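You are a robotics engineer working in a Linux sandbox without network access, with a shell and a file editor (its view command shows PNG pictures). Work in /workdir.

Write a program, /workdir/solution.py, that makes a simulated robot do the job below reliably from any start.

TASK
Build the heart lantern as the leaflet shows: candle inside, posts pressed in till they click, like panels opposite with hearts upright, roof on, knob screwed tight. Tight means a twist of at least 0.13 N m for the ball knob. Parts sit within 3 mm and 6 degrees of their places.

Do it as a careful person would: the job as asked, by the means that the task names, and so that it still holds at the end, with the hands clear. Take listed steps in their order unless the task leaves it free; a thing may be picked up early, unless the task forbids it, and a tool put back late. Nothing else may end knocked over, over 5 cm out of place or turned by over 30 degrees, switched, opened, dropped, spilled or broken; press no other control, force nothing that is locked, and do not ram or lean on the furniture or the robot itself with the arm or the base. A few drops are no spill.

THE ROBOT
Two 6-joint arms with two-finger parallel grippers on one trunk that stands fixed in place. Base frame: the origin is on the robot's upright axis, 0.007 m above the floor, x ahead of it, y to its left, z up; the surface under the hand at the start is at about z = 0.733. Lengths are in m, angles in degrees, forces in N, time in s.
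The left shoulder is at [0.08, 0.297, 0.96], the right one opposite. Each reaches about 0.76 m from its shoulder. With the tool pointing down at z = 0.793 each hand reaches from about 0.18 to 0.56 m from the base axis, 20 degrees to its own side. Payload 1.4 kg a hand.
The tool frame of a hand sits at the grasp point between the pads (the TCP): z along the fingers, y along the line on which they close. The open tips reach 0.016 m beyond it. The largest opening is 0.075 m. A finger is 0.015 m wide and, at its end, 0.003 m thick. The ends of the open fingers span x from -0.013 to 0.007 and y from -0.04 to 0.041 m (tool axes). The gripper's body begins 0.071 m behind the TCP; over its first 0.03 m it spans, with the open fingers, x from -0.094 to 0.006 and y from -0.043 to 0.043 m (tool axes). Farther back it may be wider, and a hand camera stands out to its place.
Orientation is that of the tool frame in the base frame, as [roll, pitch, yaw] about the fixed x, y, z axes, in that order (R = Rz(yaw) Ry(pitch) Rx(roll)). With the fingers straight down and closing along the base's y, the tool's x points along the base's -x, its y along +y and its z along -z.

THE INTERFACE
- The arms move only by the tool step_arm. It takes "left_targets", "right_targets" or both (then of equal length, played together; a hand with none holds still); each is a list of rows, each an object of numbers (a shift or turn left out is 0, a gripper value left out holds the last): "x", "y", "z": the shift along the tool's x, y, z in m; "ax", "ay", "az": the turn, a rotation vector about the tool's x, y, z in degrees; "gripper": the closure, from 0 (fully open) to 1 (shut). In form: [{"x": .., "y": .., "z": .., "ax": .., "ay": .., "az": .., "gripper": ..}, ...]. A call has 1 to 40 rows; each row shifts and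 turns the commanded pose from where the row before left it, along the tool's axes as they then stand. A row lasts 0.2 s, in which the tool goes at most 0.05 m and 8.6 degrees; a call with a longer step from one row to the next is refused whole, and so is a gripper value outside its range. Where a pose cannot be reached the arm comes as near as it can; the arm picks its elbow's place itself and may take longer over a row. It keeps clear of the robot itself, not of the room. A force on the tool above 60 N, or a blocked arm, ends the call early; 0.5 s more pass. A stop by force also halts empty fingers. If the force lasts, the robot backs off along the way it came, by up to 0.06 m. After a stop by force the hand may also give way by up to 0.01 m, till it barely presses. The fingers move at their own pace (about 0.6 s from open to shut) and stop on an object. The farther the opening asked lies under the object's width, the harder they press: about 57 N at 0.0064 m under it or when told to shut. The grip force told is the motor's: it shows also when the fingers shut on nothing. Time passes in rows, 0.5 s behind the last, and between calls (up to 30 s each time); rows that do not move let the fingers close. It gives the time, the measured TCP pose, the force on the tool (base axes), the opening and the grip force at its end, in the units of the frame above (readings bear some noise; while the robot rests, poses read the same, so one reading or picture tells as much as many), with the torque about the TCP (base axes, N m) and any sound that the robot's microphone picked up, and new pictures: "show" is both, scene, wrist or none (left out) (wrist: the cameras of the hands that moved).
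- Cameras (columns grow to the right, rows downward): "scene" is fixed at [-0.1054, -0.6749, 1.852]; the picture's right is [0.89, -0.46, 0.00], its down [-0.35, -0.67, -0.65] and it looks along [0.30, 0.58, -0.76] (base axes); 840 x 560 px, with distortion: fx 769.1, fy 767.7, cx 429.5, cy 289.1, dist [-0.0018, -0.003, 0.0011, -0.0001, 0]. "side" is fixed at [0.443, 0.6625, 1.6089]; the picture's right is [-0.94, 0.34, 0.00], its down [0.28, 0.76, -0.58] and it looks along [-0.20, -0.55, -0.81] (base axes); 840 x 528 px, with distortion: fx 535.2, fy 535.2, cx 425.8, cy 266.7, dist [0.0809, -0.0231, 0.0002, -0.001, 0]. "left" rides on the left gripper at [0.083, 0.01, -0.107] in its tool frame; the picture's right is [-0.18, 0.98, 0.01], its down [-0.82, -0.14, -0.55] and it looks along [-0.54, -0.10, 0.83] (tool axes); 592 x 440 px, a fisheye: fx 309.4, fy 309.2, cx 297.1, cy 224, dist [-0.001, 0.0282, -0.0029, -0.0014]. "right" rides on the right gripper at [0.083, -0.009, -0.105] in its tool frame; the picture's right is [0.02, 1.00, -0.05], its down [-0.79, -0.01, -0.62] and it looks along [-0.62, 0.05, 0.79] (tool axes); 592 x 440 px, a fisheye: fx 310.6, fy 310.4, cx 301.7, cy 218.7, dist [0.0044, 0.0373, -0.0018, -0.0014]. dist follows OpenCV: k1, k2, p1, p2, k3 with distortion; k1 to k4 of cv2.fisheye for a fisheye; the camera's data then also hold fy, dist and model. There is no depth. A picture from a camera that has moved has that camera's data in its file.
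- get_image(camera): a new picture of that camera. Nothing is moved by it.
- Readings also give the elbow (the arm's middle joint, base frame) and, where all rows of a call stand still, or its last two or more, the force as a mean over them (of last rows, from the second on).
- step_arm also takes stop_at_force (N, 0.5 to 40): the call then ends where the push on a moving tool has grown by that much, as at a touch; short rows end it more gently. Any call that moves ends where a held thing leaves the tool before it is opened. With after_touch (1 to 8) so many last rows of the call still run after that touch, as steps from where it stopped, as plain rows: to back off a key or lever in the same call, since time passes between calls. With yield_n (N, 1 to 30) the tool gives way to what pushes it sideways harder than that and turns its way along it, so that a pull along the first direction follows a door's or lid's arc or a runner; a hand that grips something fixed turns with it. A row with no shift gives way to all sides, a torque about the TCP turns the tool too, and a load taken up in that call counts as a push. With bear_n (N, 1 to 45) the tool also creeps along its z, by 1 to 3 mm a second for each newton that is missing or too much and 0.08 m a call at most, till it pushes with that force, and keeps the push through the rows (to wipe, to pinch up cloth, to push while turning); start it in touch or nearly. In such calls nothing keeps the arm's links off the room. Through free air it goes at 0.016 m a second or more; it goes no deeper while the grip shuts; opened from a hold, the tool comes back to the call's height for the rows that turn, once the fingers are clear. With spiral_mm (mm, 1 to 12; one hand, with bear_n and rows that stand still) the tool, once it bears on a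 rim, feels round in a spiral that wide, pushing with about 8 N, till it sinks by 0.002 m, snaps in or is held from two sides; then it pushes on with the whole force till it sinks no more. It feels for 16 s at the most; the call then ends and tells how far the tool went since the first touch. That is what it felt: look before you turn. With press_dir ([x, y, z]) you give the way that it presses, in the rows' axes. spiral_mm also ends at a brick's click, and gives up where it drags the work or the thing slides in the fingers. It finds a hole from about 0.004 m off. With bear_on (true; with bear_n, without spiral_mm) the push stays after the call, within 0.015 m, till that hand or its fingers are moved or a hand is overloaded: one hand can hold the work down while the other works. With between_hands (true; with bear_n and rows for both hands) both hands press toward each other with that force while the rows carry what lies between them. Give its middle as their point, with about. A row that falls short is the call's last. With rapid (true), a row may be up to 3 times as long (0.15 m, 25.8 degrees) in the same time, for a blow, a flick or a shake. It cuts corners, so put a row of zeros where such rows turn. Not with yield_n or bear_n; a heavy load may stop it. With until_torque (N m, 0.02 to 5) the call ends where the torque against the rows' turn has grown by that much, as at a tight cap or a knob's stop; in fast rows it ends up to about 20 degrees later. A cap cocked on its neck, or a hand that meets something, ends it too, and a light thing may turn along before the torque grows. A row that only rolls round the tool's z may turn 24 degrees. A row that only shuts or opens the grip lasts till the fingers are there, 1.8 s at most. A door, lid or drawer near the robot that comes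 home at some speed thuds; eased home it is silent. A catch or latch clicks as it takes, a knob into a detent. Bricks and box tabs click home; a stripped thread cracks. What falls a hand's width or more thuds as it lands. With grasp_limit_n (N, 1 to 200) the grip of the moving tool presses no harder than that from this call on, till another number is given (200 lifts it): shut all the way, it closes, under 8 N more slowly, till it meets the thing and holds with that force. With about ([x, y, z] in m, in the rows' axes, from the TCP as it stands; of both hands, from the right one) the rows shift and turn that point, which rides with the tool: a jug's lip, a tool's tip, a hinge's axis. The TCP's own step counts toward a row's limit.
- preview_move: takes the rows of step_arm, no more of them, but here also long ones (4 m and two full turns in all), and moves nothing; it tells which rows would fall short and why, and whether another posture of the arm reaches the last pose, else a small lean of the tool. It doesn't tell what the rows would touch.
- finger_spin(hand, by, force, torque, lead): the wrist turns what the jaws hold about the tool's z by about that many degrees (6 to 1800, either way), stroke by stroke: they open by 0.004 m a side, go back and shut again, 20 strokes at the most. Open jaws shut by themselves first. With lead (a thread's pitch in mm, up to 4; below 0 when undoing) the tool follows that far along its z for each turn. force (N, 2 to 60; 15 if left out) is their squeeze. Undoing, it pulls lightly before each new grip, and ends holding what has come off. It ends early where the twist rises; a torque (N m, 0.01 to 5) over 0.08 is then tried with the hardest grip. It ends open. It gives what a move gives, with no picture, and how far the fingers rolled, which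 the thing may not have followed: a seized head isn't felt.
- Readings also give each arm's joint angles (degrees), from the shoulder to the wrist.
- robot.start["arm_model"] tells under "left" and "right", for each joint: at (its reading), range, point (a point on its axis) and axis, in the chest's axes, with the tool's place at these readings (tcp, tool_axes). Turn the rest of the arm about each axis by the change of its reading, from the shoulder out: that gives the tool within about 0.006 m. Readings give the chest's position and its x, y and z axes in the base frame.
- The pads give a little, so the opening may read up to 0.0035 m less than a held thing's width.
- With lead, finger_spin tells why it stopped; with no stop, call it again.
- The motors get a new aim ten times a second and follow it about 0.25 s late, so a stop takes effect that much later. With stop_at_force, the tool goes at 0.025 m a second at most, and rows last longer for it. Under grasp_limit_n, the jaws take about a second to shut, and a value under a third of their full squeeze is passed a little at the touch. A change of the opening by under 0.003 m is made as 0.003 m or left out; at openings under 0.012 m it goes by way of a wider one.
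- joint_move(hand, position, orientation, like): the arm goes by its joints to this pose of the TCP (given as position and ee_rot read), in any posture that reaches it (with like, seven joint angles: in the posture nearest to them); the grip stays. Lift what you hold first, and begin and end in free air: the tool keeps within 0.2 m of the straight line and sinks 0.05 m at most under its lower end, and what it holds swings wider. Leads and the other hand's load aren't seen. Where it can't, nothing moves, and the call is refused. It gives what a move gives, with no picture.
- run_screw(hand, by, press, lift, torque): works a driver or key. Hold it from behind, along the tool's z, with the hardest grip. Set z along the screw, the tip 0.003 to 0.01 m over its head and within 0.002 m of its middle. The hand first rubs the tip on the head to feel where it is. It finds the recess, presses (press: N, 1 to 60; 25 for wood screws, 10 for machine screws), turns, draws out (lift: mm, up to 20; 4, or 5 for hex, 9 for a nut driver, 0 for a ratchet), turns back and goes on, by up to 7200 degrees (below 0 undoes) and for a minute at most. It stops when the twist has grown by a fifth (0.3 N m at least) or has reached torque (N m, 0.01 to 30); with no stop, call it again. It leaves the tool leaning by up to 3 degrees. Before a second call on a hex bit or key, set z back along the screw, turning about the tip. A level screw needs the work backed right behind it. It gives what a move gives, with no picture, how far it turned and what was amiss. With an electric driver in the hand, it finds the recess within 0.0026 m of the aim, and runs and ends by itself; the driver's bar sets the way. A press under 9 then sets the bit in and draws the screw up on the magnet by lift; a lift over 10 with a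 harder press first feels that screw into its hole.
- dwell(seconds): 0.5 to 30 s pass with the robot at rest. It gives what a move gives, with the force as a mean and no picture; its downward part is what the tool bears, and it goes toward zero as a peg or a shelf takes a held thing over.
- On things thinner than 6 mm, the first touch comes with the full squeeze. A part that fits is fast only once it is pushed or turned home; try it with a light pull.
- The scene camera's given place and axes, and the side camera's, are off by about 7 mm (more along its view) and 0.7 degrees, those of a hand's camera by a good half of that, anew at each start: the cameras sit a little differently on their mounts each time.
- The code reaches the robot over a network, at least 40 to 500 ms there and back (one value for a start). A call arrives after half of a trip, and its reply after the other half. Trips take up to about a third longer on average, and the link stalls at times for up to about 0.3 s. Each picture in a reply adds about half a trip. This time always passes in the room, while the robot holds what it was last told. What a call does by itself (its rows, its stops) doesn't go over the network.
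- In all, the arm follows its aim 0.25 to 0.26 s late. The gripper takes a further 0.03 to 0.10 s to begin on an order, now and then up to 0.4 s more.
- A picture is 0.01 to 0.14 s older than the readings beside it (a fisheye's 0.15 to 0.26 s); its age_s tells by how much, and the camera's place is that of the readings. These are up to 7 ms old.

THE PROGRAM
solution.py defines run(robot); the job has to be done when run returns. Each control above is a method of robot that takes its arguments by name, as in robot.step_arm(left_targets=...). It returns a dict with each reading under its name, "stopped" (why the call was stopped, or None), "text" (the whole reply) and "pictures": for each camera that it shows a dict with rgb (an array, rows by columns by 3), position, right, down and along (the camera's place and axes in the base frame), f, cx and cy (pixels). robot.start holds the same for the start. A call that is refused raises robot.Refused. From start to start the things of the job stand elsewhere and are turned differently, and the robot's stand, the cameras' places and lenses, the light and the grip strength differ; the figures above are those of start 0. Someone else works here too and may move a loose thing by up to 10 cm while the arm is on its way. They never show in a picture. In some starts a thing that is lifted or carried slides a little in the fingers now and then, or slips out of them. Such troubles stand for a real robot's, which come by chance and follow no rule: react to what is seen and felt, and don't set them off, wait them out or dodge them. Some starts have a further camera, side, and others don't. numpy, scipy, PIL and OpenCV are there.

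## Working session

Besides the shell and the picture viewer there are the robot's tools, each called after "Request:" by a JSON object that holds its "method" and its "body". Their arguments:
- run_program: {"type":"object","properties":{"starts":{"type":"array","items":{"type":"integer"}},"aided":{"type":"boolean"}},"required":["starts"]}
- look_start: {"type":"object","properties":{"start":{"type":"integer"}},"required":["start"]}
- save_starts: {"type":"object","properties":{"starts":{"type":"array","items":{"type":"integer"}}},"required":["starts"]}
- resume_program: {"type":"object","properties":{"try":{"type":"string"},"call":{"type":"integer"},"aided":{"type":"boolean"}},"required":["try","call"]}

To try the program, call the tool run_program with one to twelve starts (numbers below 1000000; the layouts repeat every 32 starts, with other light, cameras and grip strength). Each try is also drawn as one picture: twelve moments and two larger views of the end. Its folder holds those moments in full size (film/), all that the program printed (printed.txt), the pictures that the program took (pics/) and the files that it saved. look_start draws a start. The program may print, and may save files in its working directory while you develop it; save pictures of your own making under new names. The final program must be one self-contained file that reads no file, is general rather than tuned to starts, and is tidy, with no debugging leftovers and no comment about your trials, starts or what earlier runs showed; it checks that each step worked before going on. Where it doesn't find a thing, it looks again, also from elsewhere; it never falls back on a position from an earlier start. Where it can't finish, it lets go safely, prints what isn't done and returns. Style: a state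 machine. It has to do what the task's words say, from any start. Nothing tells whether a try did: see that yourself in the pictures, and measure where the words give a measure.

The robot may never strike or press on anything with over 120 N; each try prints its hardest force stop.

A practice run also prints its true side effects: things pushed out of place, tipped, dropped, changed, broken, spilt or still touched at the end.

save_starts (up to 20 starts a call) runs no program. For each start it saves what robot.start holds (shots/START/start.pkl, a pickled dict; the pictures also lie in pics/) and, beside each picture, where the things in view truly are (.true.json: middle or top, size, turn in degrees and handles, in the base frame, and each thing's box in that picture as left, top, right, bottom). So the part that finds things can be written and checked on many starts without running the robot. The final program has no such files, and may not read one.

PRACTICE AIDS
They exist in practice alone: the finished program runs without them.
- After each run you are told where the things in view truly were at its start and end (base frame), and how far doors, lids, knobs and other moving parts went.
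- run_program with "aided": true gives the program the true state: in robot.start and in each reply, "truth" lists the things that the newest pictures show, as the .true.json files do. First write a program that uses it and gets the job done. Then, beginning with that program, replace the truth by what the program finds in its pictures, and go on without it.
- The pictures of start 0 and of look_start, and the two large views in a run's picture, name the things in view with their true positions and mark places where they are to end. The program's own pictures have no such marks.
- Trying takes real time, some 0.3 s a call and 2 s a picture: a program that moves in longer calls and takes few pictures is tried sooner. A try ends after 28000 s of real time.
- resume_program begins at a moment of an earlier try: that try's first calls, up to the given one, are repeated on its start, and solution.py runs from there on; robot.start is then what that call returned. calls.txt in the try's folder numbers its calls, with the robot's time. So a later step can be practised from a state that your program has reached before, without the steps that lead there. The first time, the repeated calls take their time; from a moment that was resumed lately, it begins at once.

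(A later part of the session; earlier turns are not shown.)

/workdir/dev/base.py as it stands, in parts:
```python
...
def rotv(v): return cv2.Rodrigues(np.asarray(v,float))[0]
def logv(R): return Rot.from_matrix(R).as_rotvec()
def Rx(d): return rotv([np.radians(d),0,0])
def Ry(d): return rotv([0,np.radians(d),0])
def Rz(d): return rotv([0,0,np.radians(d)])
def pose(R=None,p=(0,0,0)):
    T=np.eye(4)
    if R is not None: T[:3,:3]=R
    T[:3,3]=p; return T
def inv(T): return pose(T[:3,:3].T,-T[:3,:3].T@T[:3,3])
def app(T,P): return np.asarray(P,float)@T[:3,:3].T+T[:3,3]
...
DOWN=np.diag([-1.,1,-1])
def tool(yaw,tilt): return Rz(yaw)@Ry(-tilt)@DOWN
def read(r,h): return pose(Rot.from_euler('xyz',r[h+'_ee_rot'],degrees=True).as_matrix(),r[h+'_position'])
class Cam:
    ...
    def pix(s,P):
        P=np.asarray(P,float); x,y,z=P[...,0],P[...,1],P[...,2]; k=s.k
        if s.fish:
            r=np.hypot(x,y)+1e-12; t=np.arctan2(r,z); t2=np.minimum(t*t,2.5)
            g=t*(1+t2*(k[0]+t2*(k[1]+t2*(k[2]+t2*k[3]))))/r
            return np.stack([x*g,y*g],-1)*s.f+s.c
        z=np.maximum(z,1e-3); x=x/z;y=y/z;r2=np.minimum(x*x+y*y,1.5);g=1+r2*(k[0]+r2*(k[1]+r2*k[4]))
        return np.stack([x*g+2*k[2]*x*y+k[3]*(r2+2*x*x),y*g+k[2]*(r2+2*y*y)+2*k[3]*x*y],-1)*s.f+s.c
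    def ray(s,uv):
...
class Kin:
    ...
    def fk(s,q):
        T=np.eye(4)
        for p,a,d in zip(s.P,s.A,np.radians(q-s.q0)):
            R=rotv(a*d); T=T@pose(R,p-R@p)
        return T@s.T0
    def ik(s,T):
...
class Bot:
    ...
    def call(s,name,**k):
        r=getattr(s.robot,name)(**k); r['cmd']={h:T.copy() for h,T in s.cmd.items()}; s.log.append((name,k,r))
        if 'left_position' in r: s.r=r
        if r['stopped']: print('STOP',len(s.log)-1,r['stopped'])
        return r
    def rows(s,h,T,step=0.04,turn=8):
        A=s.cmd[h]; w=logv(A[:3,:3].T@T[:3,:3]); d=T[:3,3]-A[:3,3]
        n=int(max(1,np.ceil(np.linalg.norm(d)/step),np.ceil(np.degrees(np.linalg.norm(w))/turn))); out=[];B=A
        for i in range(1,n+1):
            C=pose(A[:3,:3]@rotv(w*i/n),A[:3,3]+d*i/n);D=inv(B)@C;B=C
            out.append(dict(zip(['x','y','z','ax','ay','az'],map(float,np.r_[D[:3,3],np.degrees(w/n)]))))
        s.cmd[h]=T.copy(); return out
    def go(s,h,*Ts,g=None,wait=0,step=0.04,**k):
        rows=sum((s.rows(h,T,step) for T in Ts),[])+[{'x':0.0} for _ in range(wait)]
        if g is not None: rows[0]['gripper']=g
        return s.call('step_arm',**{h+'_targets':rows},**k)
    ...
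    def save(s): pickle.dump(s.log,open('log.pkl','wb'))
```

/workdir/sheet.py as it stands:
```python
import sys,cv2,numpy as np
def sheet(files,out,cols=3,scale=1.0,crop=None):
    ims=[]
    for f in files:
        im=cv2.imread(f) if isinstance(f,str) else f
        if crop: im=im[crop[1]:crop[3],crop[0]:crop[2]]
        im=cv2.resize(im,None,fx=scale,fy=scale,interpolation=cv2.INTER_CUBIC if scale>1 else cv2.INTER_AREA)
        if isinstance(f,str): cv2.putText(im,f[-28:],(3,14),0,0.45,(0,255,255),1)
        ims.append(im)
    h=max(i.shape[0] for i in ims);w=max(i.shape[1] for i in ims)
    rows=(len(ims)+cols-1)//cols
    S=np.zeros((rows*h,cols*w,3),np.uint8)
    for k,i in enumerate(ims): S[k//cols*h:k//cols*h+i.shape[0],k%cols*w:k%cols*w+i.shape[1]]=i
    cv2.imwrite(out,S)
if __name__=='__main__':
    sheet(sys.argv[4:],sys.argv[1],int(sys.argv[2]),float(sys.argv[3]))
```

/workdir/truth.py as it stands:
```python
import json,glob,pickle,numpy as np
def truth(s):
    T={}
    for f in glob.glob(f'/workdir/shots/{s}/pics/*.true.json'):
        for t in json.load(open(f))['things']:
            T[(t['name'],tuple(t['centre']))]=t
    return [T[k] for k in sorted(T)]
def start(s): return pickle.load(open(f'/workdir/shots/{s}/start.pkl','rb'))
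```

View /workdir/v/a.png

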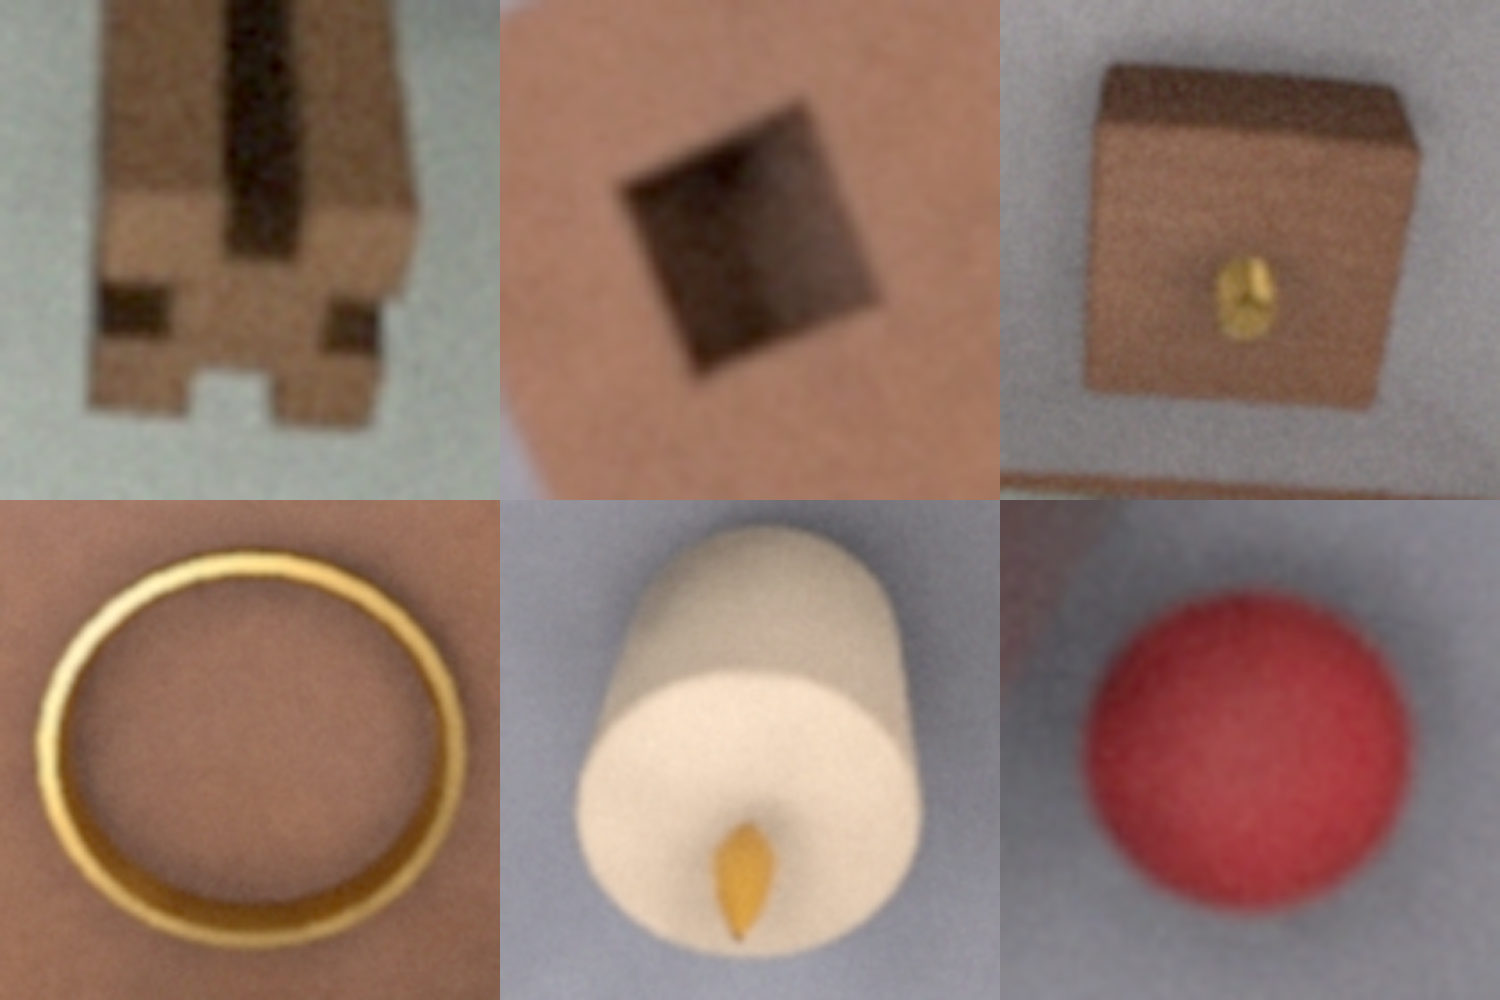

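```bash
cd /workdir
cat > dev/vis0.py <<'E'
from base import *
MM=1e-3
X,Y,Z=np.eye(3)
def unit(v): v=np.asarray(v,float); return v/(np.linalg.norm(v,axis=-1,keepdims=True)+1e-12)
class Shape:
    def __init__(s): s.rows=[]; s.solids=[]; s.cyl=[]; s.ball=[]
    def line(s,a,b,n1,n2,n=None,tag=0):
        a,b=np.array(a,float),np.array(b,float); L=np.linalg.norm(b-a); n=n or max(1,int(round(L/5)))
        for t in (np.arange(n)+1)/(n+1): s.rows.append(np.r_[(a+(b-a)*t)*MM,(b-a)/L,n1,n2,tag])
    def circle(s,r,z,n1,side,n=40,tag=0):
        for a in np.arange(n)*2*np.pi/n:
            u=np.array([np.cos(a),np.sin(a),0]); s.rows.append(np.r_[(u*r+Z*z)*MM,np.cross(Z,u),n1,u*side if side else n1,tag])
    def solid(s,lo,hi): s.solids.append(np.array([lo,hi])*MM)
    def box(s,hx,hy,z0,z1,nx=20,ny=20,nz=3,c=(0,0,0),tag=0):
        c=np.array(c,float)
        for u,v,a,b,n in((X,Y,hx,hy,ny),(Y,-X,hy,hx,nx),(-X,-Y,hx,hy,ny),(-Y,X,hy,hx,nx)):
            s.line(c+u*a-v*b+Z*z1,c+u*a+v*b+Z*z1,Z,u,n,tag); s.line(c+u*a-v*b+Z*z0,c+u*a+v*b+Z*z0,-Z,u,n,tag+1); s.line(c+u*a+v*b+Z*z0,c+u*a+v*b+Z*z1,u,v,nz,tag+2)
        s.solid(c+[-hx,-hy,z0],c+[hx,hy,z1])
    def all(s,eye):
        R=list(s.rows)
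        for r,z0,z1,n in s.cyl:
            d=np.hypot(*eye[:2]); a0=np.arctan2(eye[1],eye[0]); da=np.arccos(min(1,r*MM/d))
            for a in(a0-da,a0+da):
                for t in (np.arange(n)+1)/(n+1):
                    p=np.array([r*np.cos(a),r*np.sin(a),z0+(z1-z0)*t])*MM; e=unit(eye-p); R.append(np.r_[p,Z,e,e,20])
        for r,z in s.ball:
            r*=MM;c=Z*z*MM; d=np.linalg.norm(eye-c); e=(eye-c)/d; u=unit(np.cross(e,[.3,.9,.01])); v=np.cross(e,u)
            for a in np.arange(24)*np.pi/12: R.append(np.r_[c+e*r*r/d+(u*np.cos(a)+v*np.sin(a))*r*np.sqrt(1-r*r/d/d),v*np.cos(a)-u*np.sin(a),e,e,21])
        return np.array(R)
Q=[(X,Y),(Y,-X),(-X,-Y),(-Y,X)]
DIM=dict(bh=25,bw=68,H=49,hw=5.6,ri=23.5,ro=26,rz=31,pw=10,gw=2.7,gd=5,ch=62,cr=22.5,rw=71,r0=8,r1=16,rin=67,kw=16,k0=42,k1=62,pt=2,pl=44,kr=15)
def shapes(d):
    S={}
    s=S['lantern base']=Shape(); s.box(d['bw'],d['bw'],0,d['bh'],24,24)
    for a,b in Q:
        c=(a+b)*d['H']+Z*d['bh']
        for u,v in Q: s.line(c+(u-v*.8)*d['hw'],c+(u+v*.8)*d['hw'],Z,Z,3,3)
    s.circle(d['ri'],d['rz'],Z,0,tag=4); s.circle(d['ro'],d['rz'],Z,0,tag=5)
    s=S['lantern post']=Shape(); w,g,e=d['pw'],d['gw'],d['pw']-d['gd']
    for u,v in Q:
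        s.line((u+v)*w+Z*12,(u+v)*w+Z*132,u,v,16,0)
        for k in(1,-1):
            s.line(u*w+v*g*k+Z*12,u*w+v*g*k+Z*132,u,u,16,1)
            s.line(u*w+v*g*k+Z*132,u*w+v*w*k+Z*132,Z,u,2,2); s.line(u*w+v*g*k+Z*12,u*w+v*w*k+Z*12,-Z,u,2,3)
            s.line(u*w+v*g*k+Z*132,u*e+v*g*k+Z*132,Z,Z,1,4)
        s.line(u*e-v*g+Z*132,u*e+v*g+Z*132,Z,Z,1,5)
    s.solid([-w,-w,12],[w,w,132])
    s=S['lantern panel']=Shape(); s.box(d['pl'],d['pt'],0,117,16,1,18)
    s=S['flameless candle']=Shape(); s.circle(d['cr'],d['ch'],Z,1); s.circle(d['cr'],0,-Z,1,tag=1); s.cyl.append((d['cr'],0,d['ch'],10)); s.solid([-15,-15,0],[15,15,d['ch']])
    s=S['ball knob']=Shape(); s.ball.append((d['kr'],12.65))
    s=S['lantern roof']=Shape(); s.box(d['rw'],d['rw'],d['r0'],d['r1'],24,24,1); s.box(d['kw'],d['kw'],d['k0'],d['k1'],6,6,3,tag=3)
    for u,v in Q: s.line((u-v)*d['rin']+Z*d['r1'],(u+v)*d['rin']+Z*d['r1'],unit(u+2*Z),unit(u+2*Z),20,6)
    s=S['post rack']=Shape(); s.box(115,30,0,21,30,8,2)
    s=S['panel rack']=Shape(); s.box(100,55,0,8,24,14,1); s.solid([-88,-54,0],[88,54,28])
    return S
def tpose(t):
    return pose(Rz(t['yaw']),[*t['centre'][:2],(t['foot_top_z'][0]*2+t['centre'][2]-t['size'][2]/2)/3])
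def visible(objs,S,sc,i,Tc):
    n,T=objs[i]; eye=app(inv(T),Tc[:3,3])/sc; R=S[n].all(eye); e=unit(eye-R[:,:3])
    f1,f2=(e*R[:,6:9]).sum(1),(e*R[:,9:12]).sum(1); ok=(np.maximum(f1,f2)>0.15)
    P=app(T,R[:,:3]*sc)
    for m,U in objs:
        Ui=inv(U); p=app(Ui,P)/sc; d=unit(app(Ui,Tc[:3,3])/sc-p)+1e-9
        for lo,hi in S[m].solids:
            a,b=(lo+2e-4-p)/d,(hi-2e-4-p)/d; t0=np.minimum(a,b).max(1); t1=np.maximum(a,b).min(1); ok&=~((t1>t0)&(t1>0.002))
    return ok,P,R[:,3:6]@T[:3,:3].T,R[:,12]
def proj(cam,Tc,P,D):
    Pc=app(inv(Tc),P); uv=cam.pix(Pc); t=unit(cam.pix(Pc+1e-4*D@Tc[:3,:3])-uv); h,w=cam.rgb.shape[:2]
    return uv,np.c_[-t[:,1],t[:,0]],(Pc[:,2]>0.02)&(uv>4).all(1)&(uv<[w-5,h-5]).all(1)
def measure(img,uv,n,R):
    t=np.arange(-R-2,R+2.01,.5); tg=np.c_[n[:,1],-n[:,0]]; prof=0
    for o in(-1.2,0,1.2):
        m=(uv[:,None]+n[:,None]*t[None,:,None]+tg[:,None]*o).astype(np.float32); prof=prof+cv2.remap(img,m,None,cv2.INTER_CUBIC,borderMode=cv2.BORDER_REPLICATE)/3
    g=np.linalg.norm((prof[:,4:]+prof[:,3:-1]-prof[:,1:-3]-prof[:,:-4])/3,axis=2); t=t[3:-3]
    a,b,c=g[:,:-2],g[:,1:-1],g[:,2:]; pk=(b>=a)&(b>c); sc=pk*np.sqrt(b)*np.exp(-.5*(t/(R*.7))**2); k=sc.argmax(1); i=np.arange(len(k))
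    a,b,c=a[i,k],b[i,k],c[i,k]
    return t[k]+.25*(a-c)/(a-2*b+c-1e-9),np.where(pk[i,k],b,0)
def shift_search(img,uv,n,R):
    g=cv2.GaussianBlur(img,(0,0),1.8); gx=cv2.Sobel(g,-1,1,0)/8; gy=cv2.Sobel(g,-1,0,1)/8
    xx,yy,xy=(gx*gx).sum(2),(gy*gy).sum(2),(gx*gy).sum(2); m=xx+yy+25
    A,B=[np.pad(a,R) for a in((xx-yy)/m,2*xy/m)]; acc=np.zeros((2*R+1,2*R+1),np.float32)
    for (x,y),(c,s) in zip(uv.round().astype(int),n): acc+=A[y:y+2*R+1,x:x+2*R+1]*(c*c-s*s)+B[y:y+2*R+1,x:x+2*R+1]*(2*c*s)
    j,i=np.unravel_index(acc.argmax(),acc.shape); return np.array([i-R,j-R]),acc.max()/len(uv)
def gather(cam,Tc,objs,S,sc):
    out=[]
    for i in range(len(objs)):
        ok,P,D,tag=visible(objs,S,sc,i,Tc); uv,n,ins=proj(cam,Tc,P,D); ok&=ins
        if getattr(cam,'mask',None) is not None: ok[ok]&=cam.mask[uv[ok,1].astype(int),uv[ok,0].astype(int)]==0
        k=np.nonzero(ok)[0]; out.append((np.full(len(k),i),k,P[k],uv[k],n[k],tag[k]))
    return [np.concatenate(a) for a in zip(*out)]
def bump(T,d): return pose(rotv(d[3:])@T[:3,:3],T[:3,3]+d[:3])
def fitcam(cam,objs,S,sc,R=40):
    from scipy.optimize import least_squares
    img=cam.img=cv2.GaussianBlur(cam.rgb.astype(np.float32),(0,0),0.6); best=None
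    for roll in ((-5,-2.5,0,2.5,5) if cam.fish else (0,)):
        Tc=cam.T@pose(Rz(roll))
        for RR in (R,8):
            o,k,P,uv,n,tag=gather(cam,Tc,objs,S,sc)
            if len(o)<100: return None,0
            d,q=shift_search(img,uv,n,RR); Tc=Tc@pose(Rot.align_vectors(cam.ray(uv),cam.ray(uv+d))[0].as_matrix())
        if best is None or q>best[0]: best=q,Tc
    Tc=best[1]
    for RR in(10,8,6,5,4,3,2,2):
        o,k,P,uv,n,tag=gather(cam,Tc,objs,S,sc); t,g=measure(img,uv,n,RR); w=np.minimum(g/12,1); tgt=uv+n*t[:,None]
        f=lambda d:((cam.pix(app(inv(bump(Tc,d)),P))-tgt)*n).sum(1)*w
        Tc=bump(Tc,least_squares(f,np.zeros(6),loss='cauchy',f_scale=RR/6,max_nfev=15).x)
    return Tc,np.mean((abs(t)<1)&(g>4))
def overlay(cam,Tc,objs,S,sc,z=2):
    im=cv2.resize(cam.rgb[:,:,::-1],None,fx=z,fy=z,interpolation=cv2.INTER_CUBIC)
    for p in gather(cam,Tc,objs,S,sc)[3]: cv2.circle(im,tuple((((p+.5)*z-.5)*16).astype(int)),16,(0,255,0),-1,cv2.LINE_AA,4)
    return im
E
cat > t1.py <<'E'
import sys; sys.path.insert(0,'/workdir/dev')
from vis0 import *
from truth import *
from sheet import sheet
S=shapes(DIM); objs=[(t['name'],tpose(t)) for t in truth(0) if t['name'] in S]; sc=1.051
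log=pickle.load(open('runs/005_start0/log.pkl','rb')); ims=[]; V=[]
for i,(nm,k,r) in enumerate(log):
    for h,p in r.get('pictures',{}).items():
        c=Cam(p)
        if c.fish:
            b=cv2.GaussianBlur(c.rgb,(0,0),2).astype(int); m=((b.max(2)<80)&(b[...,0]-b[...,2]<10)).astype(np.uint8); m[:180]=0
            c.mask=cv2.dilate(cv2.morphologyEx(m,cv2.MORPH_OPEN,np.ones((5,5))),np.ones((9,9)))
        T,q=fitcam(c,objs,S,sc); 
        print(i,h,round(q,2),((T[:3,3]-c.T[:3,3])*1000).round(1),np.degrees(logv(T[:3,:3]@c.T[:3,:3].T)).round(2),r.get(h+'_joint angles'))
        ims.append(overlay(c,T,objs,S,sc,1.5)); V.append((i,h,c,T,q))
pickle.dump(V,open('v/V.pkl','wb'))
sheet([ims[i] for i in(5,8,16,20)],'v/a.png',2)
E
time python3 t1.py
```

```text
0 scene 0.65 [ 4.5 12.5 -6.6] [-0.08  0.23 -0.23] None
0 right 0.62 [ 1.1  3.8 13.3] [-1.09  1.44  2.91] [-20.3, 6.1, 0.0, 101.9, 71.9, 90.7, -20.1]
0 left 0.76 [10.1  5.6 -0.2] [-0.8   2.88  1.65] [9.7, 4.9, 0.0, 102.8, 72.1, 89.7, 9.8]
0 side 0.76 [-1.4  2.5 -3.4] [0.12 0.24 0.07] None
1 left 0.76 [9.9 7.4 0.7] [-0.44  3.23  1.48] [17.1, 18.7, 0.0, 89.0, 62.6, 92.9, 16.8]
2 left 0.68 [10.1  6.2  0.6] [0.06 3.19 1.57] [17.9, 28.0, 0.0, 95.7, 46.3, 91.7, 8.0]
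3 left 0.63 [11.1  6.3  1. ] [0.26 3.42 1.53] [18.8, 36.1, 0.0, 93.4, 40.6, 90.1, -0.7]
39 left 0.72 [10.   4.8  0.4] [-0.11  3.64  1.23] [17.9, 24.1, 0.0, 80.9, 65.2, 91.2, 7.5]
40 left 0.73 [10.2  3.3 -1.8] [-2.13  2.52  1.52] [-10.8, 11.3, 0.0, 103.3, 65.4, 90.2, -10.7]
41 left 0.77 [3.3 6.1 0.8] [-2.6   1.81  1.39] [-11.1, -7.1, 0.0, 126.5, 47.3, 104.7, 46.8]
42 left 0.73 [11.5  4.5 -0.4] [0.48 2.89 1.81] [26.5, -2.8, 0.0, 114.4, 68.3, 90.3, 7.2]
43 left 0.71 [12.   3.3  0.6] [1.23 3.13 1.71] [35.0, -2.6, 0.0, 134.9, 47.4, 89.9, -14.5]
44 left 0.74 [10.7  3.8 -0.7] [0.45 2.86 1.44] [26.6, -2.7, 0.0, 114.3, 68.4, 90.0, 6.2]
45 left 0.7 [12.8  5.6  1.7] [2.25 3.4  1.33] [46.0, 12.1, 0.0, 116.5, 31.0, 90.4, 1.4]
46 left 0.7 [10.5  4.   0.5] [-1.62  3.23  1.24] [0.5, -17.2, 0.0, 114.2, 73.1, 90.4, 0.3]
47 right 0.78 [ 2.7 -2.7  6. ] [-1.3   0.59  3.44] [17.3, 14.4, 0.0, 94.0, 61.8, 90.9, 7.3]
48 right 0.72 [ 2.2 -2.4  6.1] [-1.42  0.4   3.68] [17.0, 22.0, 0.0, 107.0, 40.5, 90.7, 3.3]
49 right 0.74 [ 4.  -3.8  5.5] [-1.22  0.64  3.52] [17.2, 15.0, 0.0, 94.0, 61.5, 91.0, 7.1]
50 right 0.86 [-1.7 -1.9  3.2] [-1.82  0.19  3.14] [16.9, 39.7, 0.0, 62.1, 58.1, 92.1, 6.7]
51 right 0.85 [-3.  -4.2  3. ] [-2.78  0.21  2.15] [17.9, 23.4, 0.0, 99.3, 18.2, 95.1, 6.2]
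52 right 0.9 [-3.6 -3.3  2.4] [-2.15  0.13  3.01] [33.4, 46.6, 0.0, 53.5, 58.4, 103.5, 30.6]
53 right 0.91 [-3.5 -2.1  2.4] [-2.17  0.26  3.06] [33.3, 48.3, 0.0, 43.5, 66.8, 103.4, 30.7]
real	0m13.747s
user	0m13.631s
sys	0m0.517s
```

View /workdir/v/a.png

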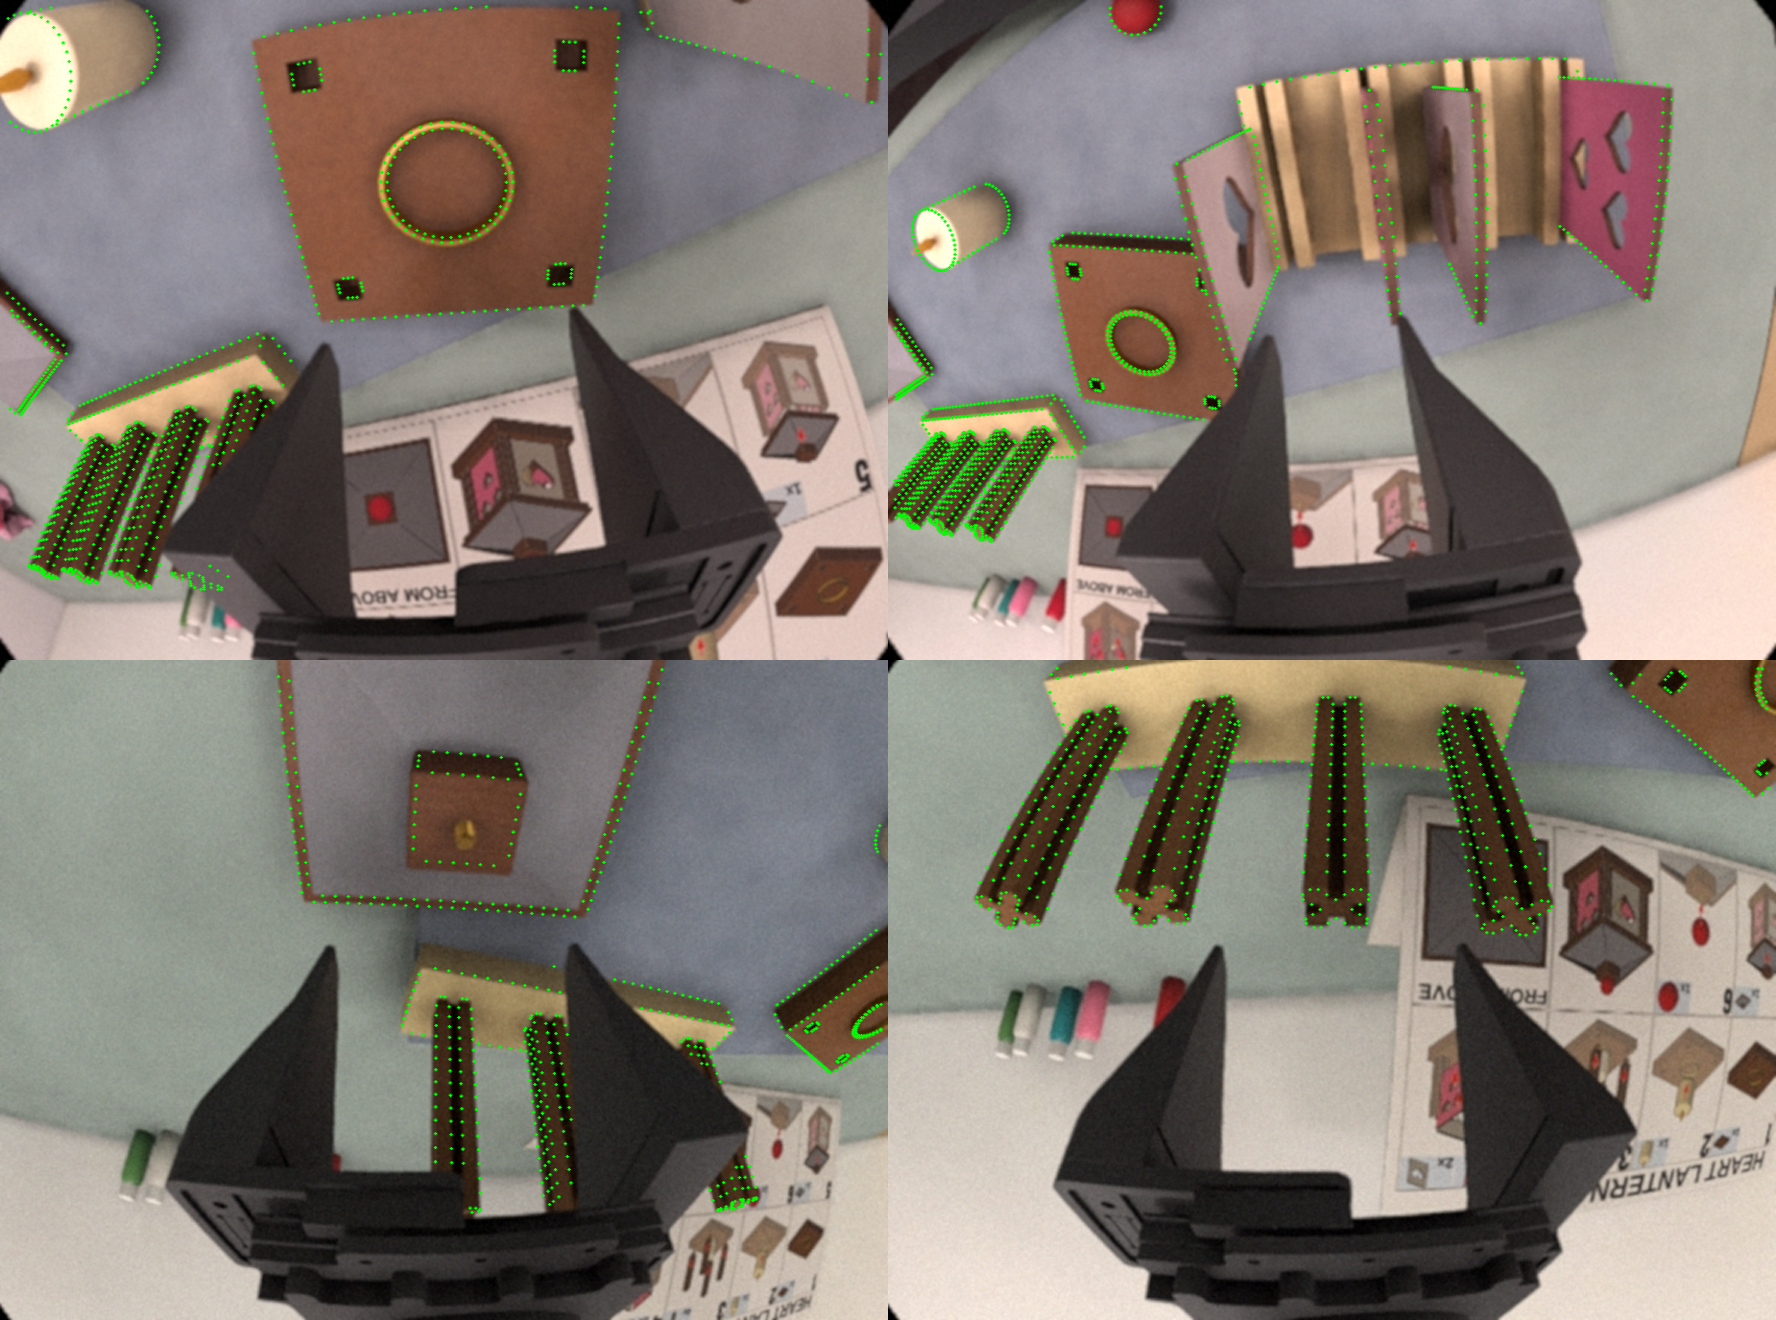

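```bash
cd /workdir; cat > dev/ba.py <<'E'
from vis0 import *
def ba(views,objs,dim,sc,free,Rs=(6,5,4,3,3,2,2,2),shapes=shapes,objsig=(.0004,.005,.005)):
    """views: [cam,T]"""
    obj0=[T.copy() for n,T in objs]; objs=list(objs); nv,no=len(views),len(objs); N=6*(nv+no)+len(free)
    for RR in Rs:
        S=shapes(dim); Sd=[shapes({**dim,k:dim[k]+.01}) for k in free]; H=np.eye(N)*1e-3; b=np.zeros(N); res=[]
        for v,(c,Tc) in enumerate(views):
            o,k,P,uv,n,tag=gather(c,Tc,objs,S,sc); t,g=measure(c.img,uv,n,RR); w=np.minimum(g/15,1)**2/(1+(t/(RR/5))**2)
            G=np.stack([((c.pix(app(inv(Tc),P+e*1e-5))-uv)*n).sum(1)/1e-5 for e in np.eye(3)],1)
            w*=np.minimum(np.linalg.norm(G,axis=1)/1200,1)**2
            J=np.zeros((len(P),N)); J[:,6*v:6*v+6]=-np.c_[G,np.cross(P-Tc[:3,3],G)]
            for i,(nm,T) in enumerate(objs):
                m=o==i; J[m,6*(nv+i):6*(nv+i)+6]=np.c_[G[m],np.cross(P[m]-T[:3,3],G[m])]
                eye=app(inv(T),Tc[:3,3])/sc; P0=S[nm].all(eye)[k[m],:3]
                for j in range(len(free)): J[m,6*(nv+no)+j]=((Sd[j][nm].all(eye)[k[m],:3]-P0)@T[:3,:3].T*sc/.01*G[m]).sum(1)
            H+=J.T@(J*w[:,None]); b+=J.T@(w*t); res.append(t[g>10])
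        for i in range(no):
            sl=slice(6*(nv+i),6*(nv+i)+6); W=1/np.r_[[objsig[0]]*3,objsig[1],objsig[1],objsig[2]]**2
            if objs[i][0] in('lantern base','post rack','flameless candle'): W[3:5]=1e9
            H[sl,sl]+=np.diag(W); T=objs[i][1]; b[sl]+=W*np.r_[obj0[i][:3,3]-T[:3,3],logv(obj0[i][:3,:3]@T[:3,:3].T)]
        H[range(6*(nv+no),N),range(6*(nv+no),N)]+=.5
        d=np.linalg.solve(H,b)
        for v in range(nv): views[v][1]=bump(views[v][1],d[6*v:6*v+6])
        for i in range(no): objs[i]=(objs[i][0],bump(objs[i][1],d[6*(nv+i):6*(nv+i)+6]))
        for j,k in enumerate(free): dim[k]+=d[6*(nv+no)+j]
    print(np.median(abs(np.concatenate(res))).round(3),{k:round(float(v),2) for k,v in dim.items()})
    return objs
E
cat > t2.py <<'E'
import sys; sys.path.insert(0,'/workdir/dev')
from ba import *
from truth import *
dim=dict(DIM,ch=65,kw=17,k1=64,k0=42,bh=24,ri=24,ro=27); S=shapes(dim); objs=[(t['name'],tpose(t)) for t in truth(0) if t['name'] in S]; sc=1.051
V=pickle.load(open('v/V.pkl','rb')); views=[[c,T] for i,h,c,T,q in V]
objs=ba(views,objs,dim,sc,list(dim),Rs=(6,5,4,4,3,3,2,2,2,2))
for n,T in objs: print(n,T[:3,3],Rot.from_matrix(T[:3,:3]).as_euler('xyz',degrees=True).round(2))
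pickle.dump([(i,h,c,v[1],q) for (i,h,c,T,q),v in zip(V,views)],open('v/V2.pkl','wb'))
E
time python3 t2.py
cat > t3.py <<'E'
import sys; sys.path.insert(0,'/workdir/dev')
from ba import *
from scipy.optimize import least_squares
log=pickle.load(open('runs/005_start0/log.pkl','rb')); d=log[0][2]
V=pickle.load(open('v/V2.pkl','rb'))
for h in('left','right'):
    K=Kin(d['arm_model'][h],np.array(d['chest position']))
    D=[(K.ik(read(log[i][2],h))[0],inv(read(log[i][2],h))@c.T,T,i) for i,hh,c,T,q in V if hh==h]
    print('mount sd',np.std([m[:3,3] for q,m,T,i in D],0)*1000)
    def f(x):
        o=[]
        for q,M,T,i in D:
            A=K.fk(q+x[:6])@bump(M,np.r_[x[6:9]/1000,np.radians(x[9:12])]); o.append(np.r_[(T[:3,3]-A[:3,3])*1000,np.degrees(logv(T[:3,:3]@A[:3,:3].T))*4])
        return np.r_[np.ravel(o),x/np.r_[[2]*6,[3]*3,[.3]*3]]
    r=least_squares(f,np.zeros(12)); print(h,r.x.round(2)); print(np.c_[[a[3] for a in D],r.fun[:-12].reshape(-1,6)/[1,1,1,4,4,4]].round(2))
E
python3 t3.py
```

```text
0.208 {'bh': 22.66, 'bw': 68.13, 'H': 50.1, 'hw': 5.96, 'ri': 24.25, 'ro': 26.85, 'rz': 29.71, 'pw': 9.73, 'gw': 2.5, 'gd': 4.69, 'ch': 56.57, 'cr': 22.33, 'rw': 70.92, 'r0': 2.62, 'r1': 14.67, 'rin': 65.71, 'kw': 17.84, 'k0': 40.79, 'k1': 61.07, 'pt': 1.89, 'pl': 44.0, 'kr': 14.6}
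ball knob [0.1811 0.2485 0.7411] [ 0.01  0.06 86.  ]
flameless candle [0.2803 0.0681 0.7421] [-0.  0. 42.]
lantern base [0.4024 0.194  0.742 ] [-0.   -0.   75.82]
lantern panel [0.3047 0.376  0.7498] [-0.05 -0.06 -0.28]
lantern panel [0.3048 0.4913 0.7498] [  0.22  -0.06 180.  ]
lantern panel [0.3081 0.4119 0.7498] [ 0.07 -0.04 -0.73]
lantern panel [0.3187 0.3029 0.7497] [ 0.06 -0.15 -0.34]
lantern post [0.4983 0.03   0.7505] [  0.1   -0.03 -87.07]
lantern post [ 0.5017 -0.0329  0.7505] [   0.07    0.14 -174.13]
lantern post [ 0.505  -0.0961  0.7506] [-0.09  0.13 98.98]
lantern post [ 0.5083 -0.1592  0.7506] [  0.04  -0.14 -80.94]
lantern roof [ 0.3659 -0.2029  0.741 ] [ -0.03  -0.02 -76.18]
panel rack [0.3047 0.4047 0.7411] [-0.05 -0.12 89.81]
post rack [ 0.5031 -0.0643  0.7409] [-0.   0.  93.1]
mount sd [0.1711 0.1404 0.108 ]
left [-1.14  1.17 -0.53  0.95 -0.97  0.32 -6.41  4.59  1.17 -0.1   1.14 -0.12]
[[ 0.    0.55 -1.21  0.36 -0.   -0.18  0.09]
 [ 1.    0.12 -0.34  1.43  0.1   0.03  0.03]
 [ 2.    1.63 -0.18  2.07  0.13  0.14  0.1 ]
 [ 3.    2.14  0.25  2.52  0.09  0.18  0.14]
 [39.   -0.91 -1.76  1.13  0.08  0.28 -0.22]
 [40.    2.5  -4.63  0.73 -0.69 -0.3   0.  ]
 [41.    2.43 -3.94 -1.13 -0.18 -0.08 -0.07]
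 [42.    1.01  1.74 -1.3   0.3  -0.24  0.21]
 [43.    2.95  4.3  -1.27  0.24  0.11  0.19]
 [44.    0.24  1.13 -1.56  0.26 -0.27 -0.16]
 [45.    2.36  5.22 -1.74  0.67  0.19 -0.02]
 [46.   -0.21 -1.88 -2.56 -0.43 -0.07 -0.18]]
mount sd [0.1283 0.229  0.2   ]
right [ 0.32  0.09 -0.2   0.47  0.63 -3.03  1.77  3.59 -2.77  0.2  -0.09 -0.15]
[[ 0.   -0.8  -0.67  0.33  0.12 -0.2  -0.05]
 [47.   -0.37  0.35 -0.19  0.05 -0.2  -0.07]
 [48.    0.32  0.77  0.19 -0.03 -0.14  0.07]
 [49.    0.25 -0.22 -0.22  0.04 -0.18 -0.11]
 [50.    0.15  0.88  0.35 -0.06  0.11  0.09]
 [51.   -0.37 -1.41  0.75 -0.13  0.25 -0.14]
 [52.    0.03 -0.28 -0.45 -0.06  0.07  0.07]
 [53.    0.19  1.01 -0.44 -0.07  0.2   0.1 ]]
real	0m14.860s
user	0m25.491s
sys	0m0.232s
```

```bash
cd /workdir; cat > solution.py <<'E'
import sys; sys.path.insert(0,'/workdir/dev')
from base import *
def run(robot):
    b=Bot(robot); rng=np.random.default_rng(1)
    tr=robot.start['truth']; g=lambda n:[np.array(t['centre']) for t in tr if t['name']==n]
    base=g('lantern base')[0]; z0=base[2]-.016
    park={'left':pose(tool(30,15),[.25,.47,1.0]),'right':pose(tool(-30,15),[.25,-.47,1.0])}
    for h in park: b.go(h,park[h],wait=1,show='wrist')
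    b.call('get_image',camera='scene'); b.call('get_image',camera='side')
    for h in park:
        K=b.kin[h]; sh=K.P[0]
        tg=[base]*8+({'left':g('lantern panel')*2+g('flameless candle')+g('ball knob'),'right':g('lantern post')+g('lantern roof')*3+g('flameless candle')+g('ball knob')}[h])
        for i,c in enumerate(tg):
            for _ in range(300):
                az=np.degrees(np.arctan2(*(c-sh)[1::-1])); R=Rz(az)@Ry(-rng.uniform(0,55))@Rx(rng.uniform(-25,25))@Rz(rng.uniform(-70,70))@DOWN
                d=R@[-np.sin(.3),0,np.cos(.3)]; eye=c-d*rng.uniform(.2,.4); T=pose(R,eye-R@[.083,0,-.106]); q,m=K.ik(T)
                if m.min()>6 and q[2]>25 and min(T[2,3],eye[2]-.02)>z0+.19 and T[2,3]<z0+.28 and .2<T[0,3]<.54:
                    b.go(h,T,wait=2,g=[0,.5,1,0,.73,.9][i%6],show='wrist'); break
        b.go(h,park[h],g=0)
    b.save()
E
cat > t3.py <<'E'
import sys; sys.path.insert(0,'/workdir/dev')
from ba import *
log=pickle.load(open('runs/005_start0/log.pkl','rb')); d=log[0][2]
V=pickle.load(open('v/V2.pkl','rb'))
def gn(f,x,it=4):
    for _ in range(it):
        r=f(x); J=np.stack([(f(x+e*.01)-r)/.01 for e in np.eye(len(x))],1); x=x-np.linalg.lstsq(J,r,rcond=None)[0]
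    return x,f(x)
for h in('left',):
    K=Kin(d['arm_model'][h],np.array(d['chest position']))
    D=[(K.ik(read(log[i][2],h))[0],inv(read(log[i][2],h))@c.T,T,i) for i,hh,c,T,q in V if hh==h]
    def f(x):
        o=[]
        for q,M,T,i in D:
            A=K.fk(q+x[:6])@bump(M,np.r_[x[6:9]/1000,np.radians(x[9:12])]); o.append(np.r_[(T[:3,3]-A[:3,3])*1000,np.degrees(logv(T[:3,:3]@A[:3,:3].T))*4])
        return np.r_[np.ravel(o),x/np.r_[[2]*6,[3]*3,[.3]*3]]
    x,r=gn(f,np.zeros(12)); print(h,x.round(2)); print(np.c_[[a[3] for a in D],r[:-12].reshape(-1,6)/[1,1,1,4,4,4]].round(2))
E
python3 t3.py
```

```text
left [-1.14  1.17 -0.53  0.95 -0.97  0.32 -6.41  4.59  1.17 -0.1   1.14 -0.12]
[[ 0.    0.55 -1.21  0.36 -0.   -0.18  0.09]
 [ 1.    0.12 -0.34  1.43  0.1   0.03  0.03]
 [ 2.    1.63 -0.18  2.07  0.13  0.14  0.1 ]
 [ 3.    2.14  0.25  2.52  0.09  0.18  0.14]
 [39.   -0.91 -1.76  1.13  0.08  0.28 -0.22]
 [40.    2.5  -4.63  0.73 -0.69 -0.3   0.  ]
 [41.    2.43 -3.94 -1.13 -0.18 -0.08 -0.07]
 [42.    1.01  1.74 -1.3   0.3  -0.24  0.21]
 [43.    2.95  4.3  -1.27  0.24  0.11  0.19]
 [44.    0.24  1.13 -1.56  0.26 -0.27 -0.16]
 [45.    2.36  5.22 -1.74  0.67  0.19 -0.02]
 [46.   -0.21 -1.88 -2.56 -0.43 -0.07 -0.18]]
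```

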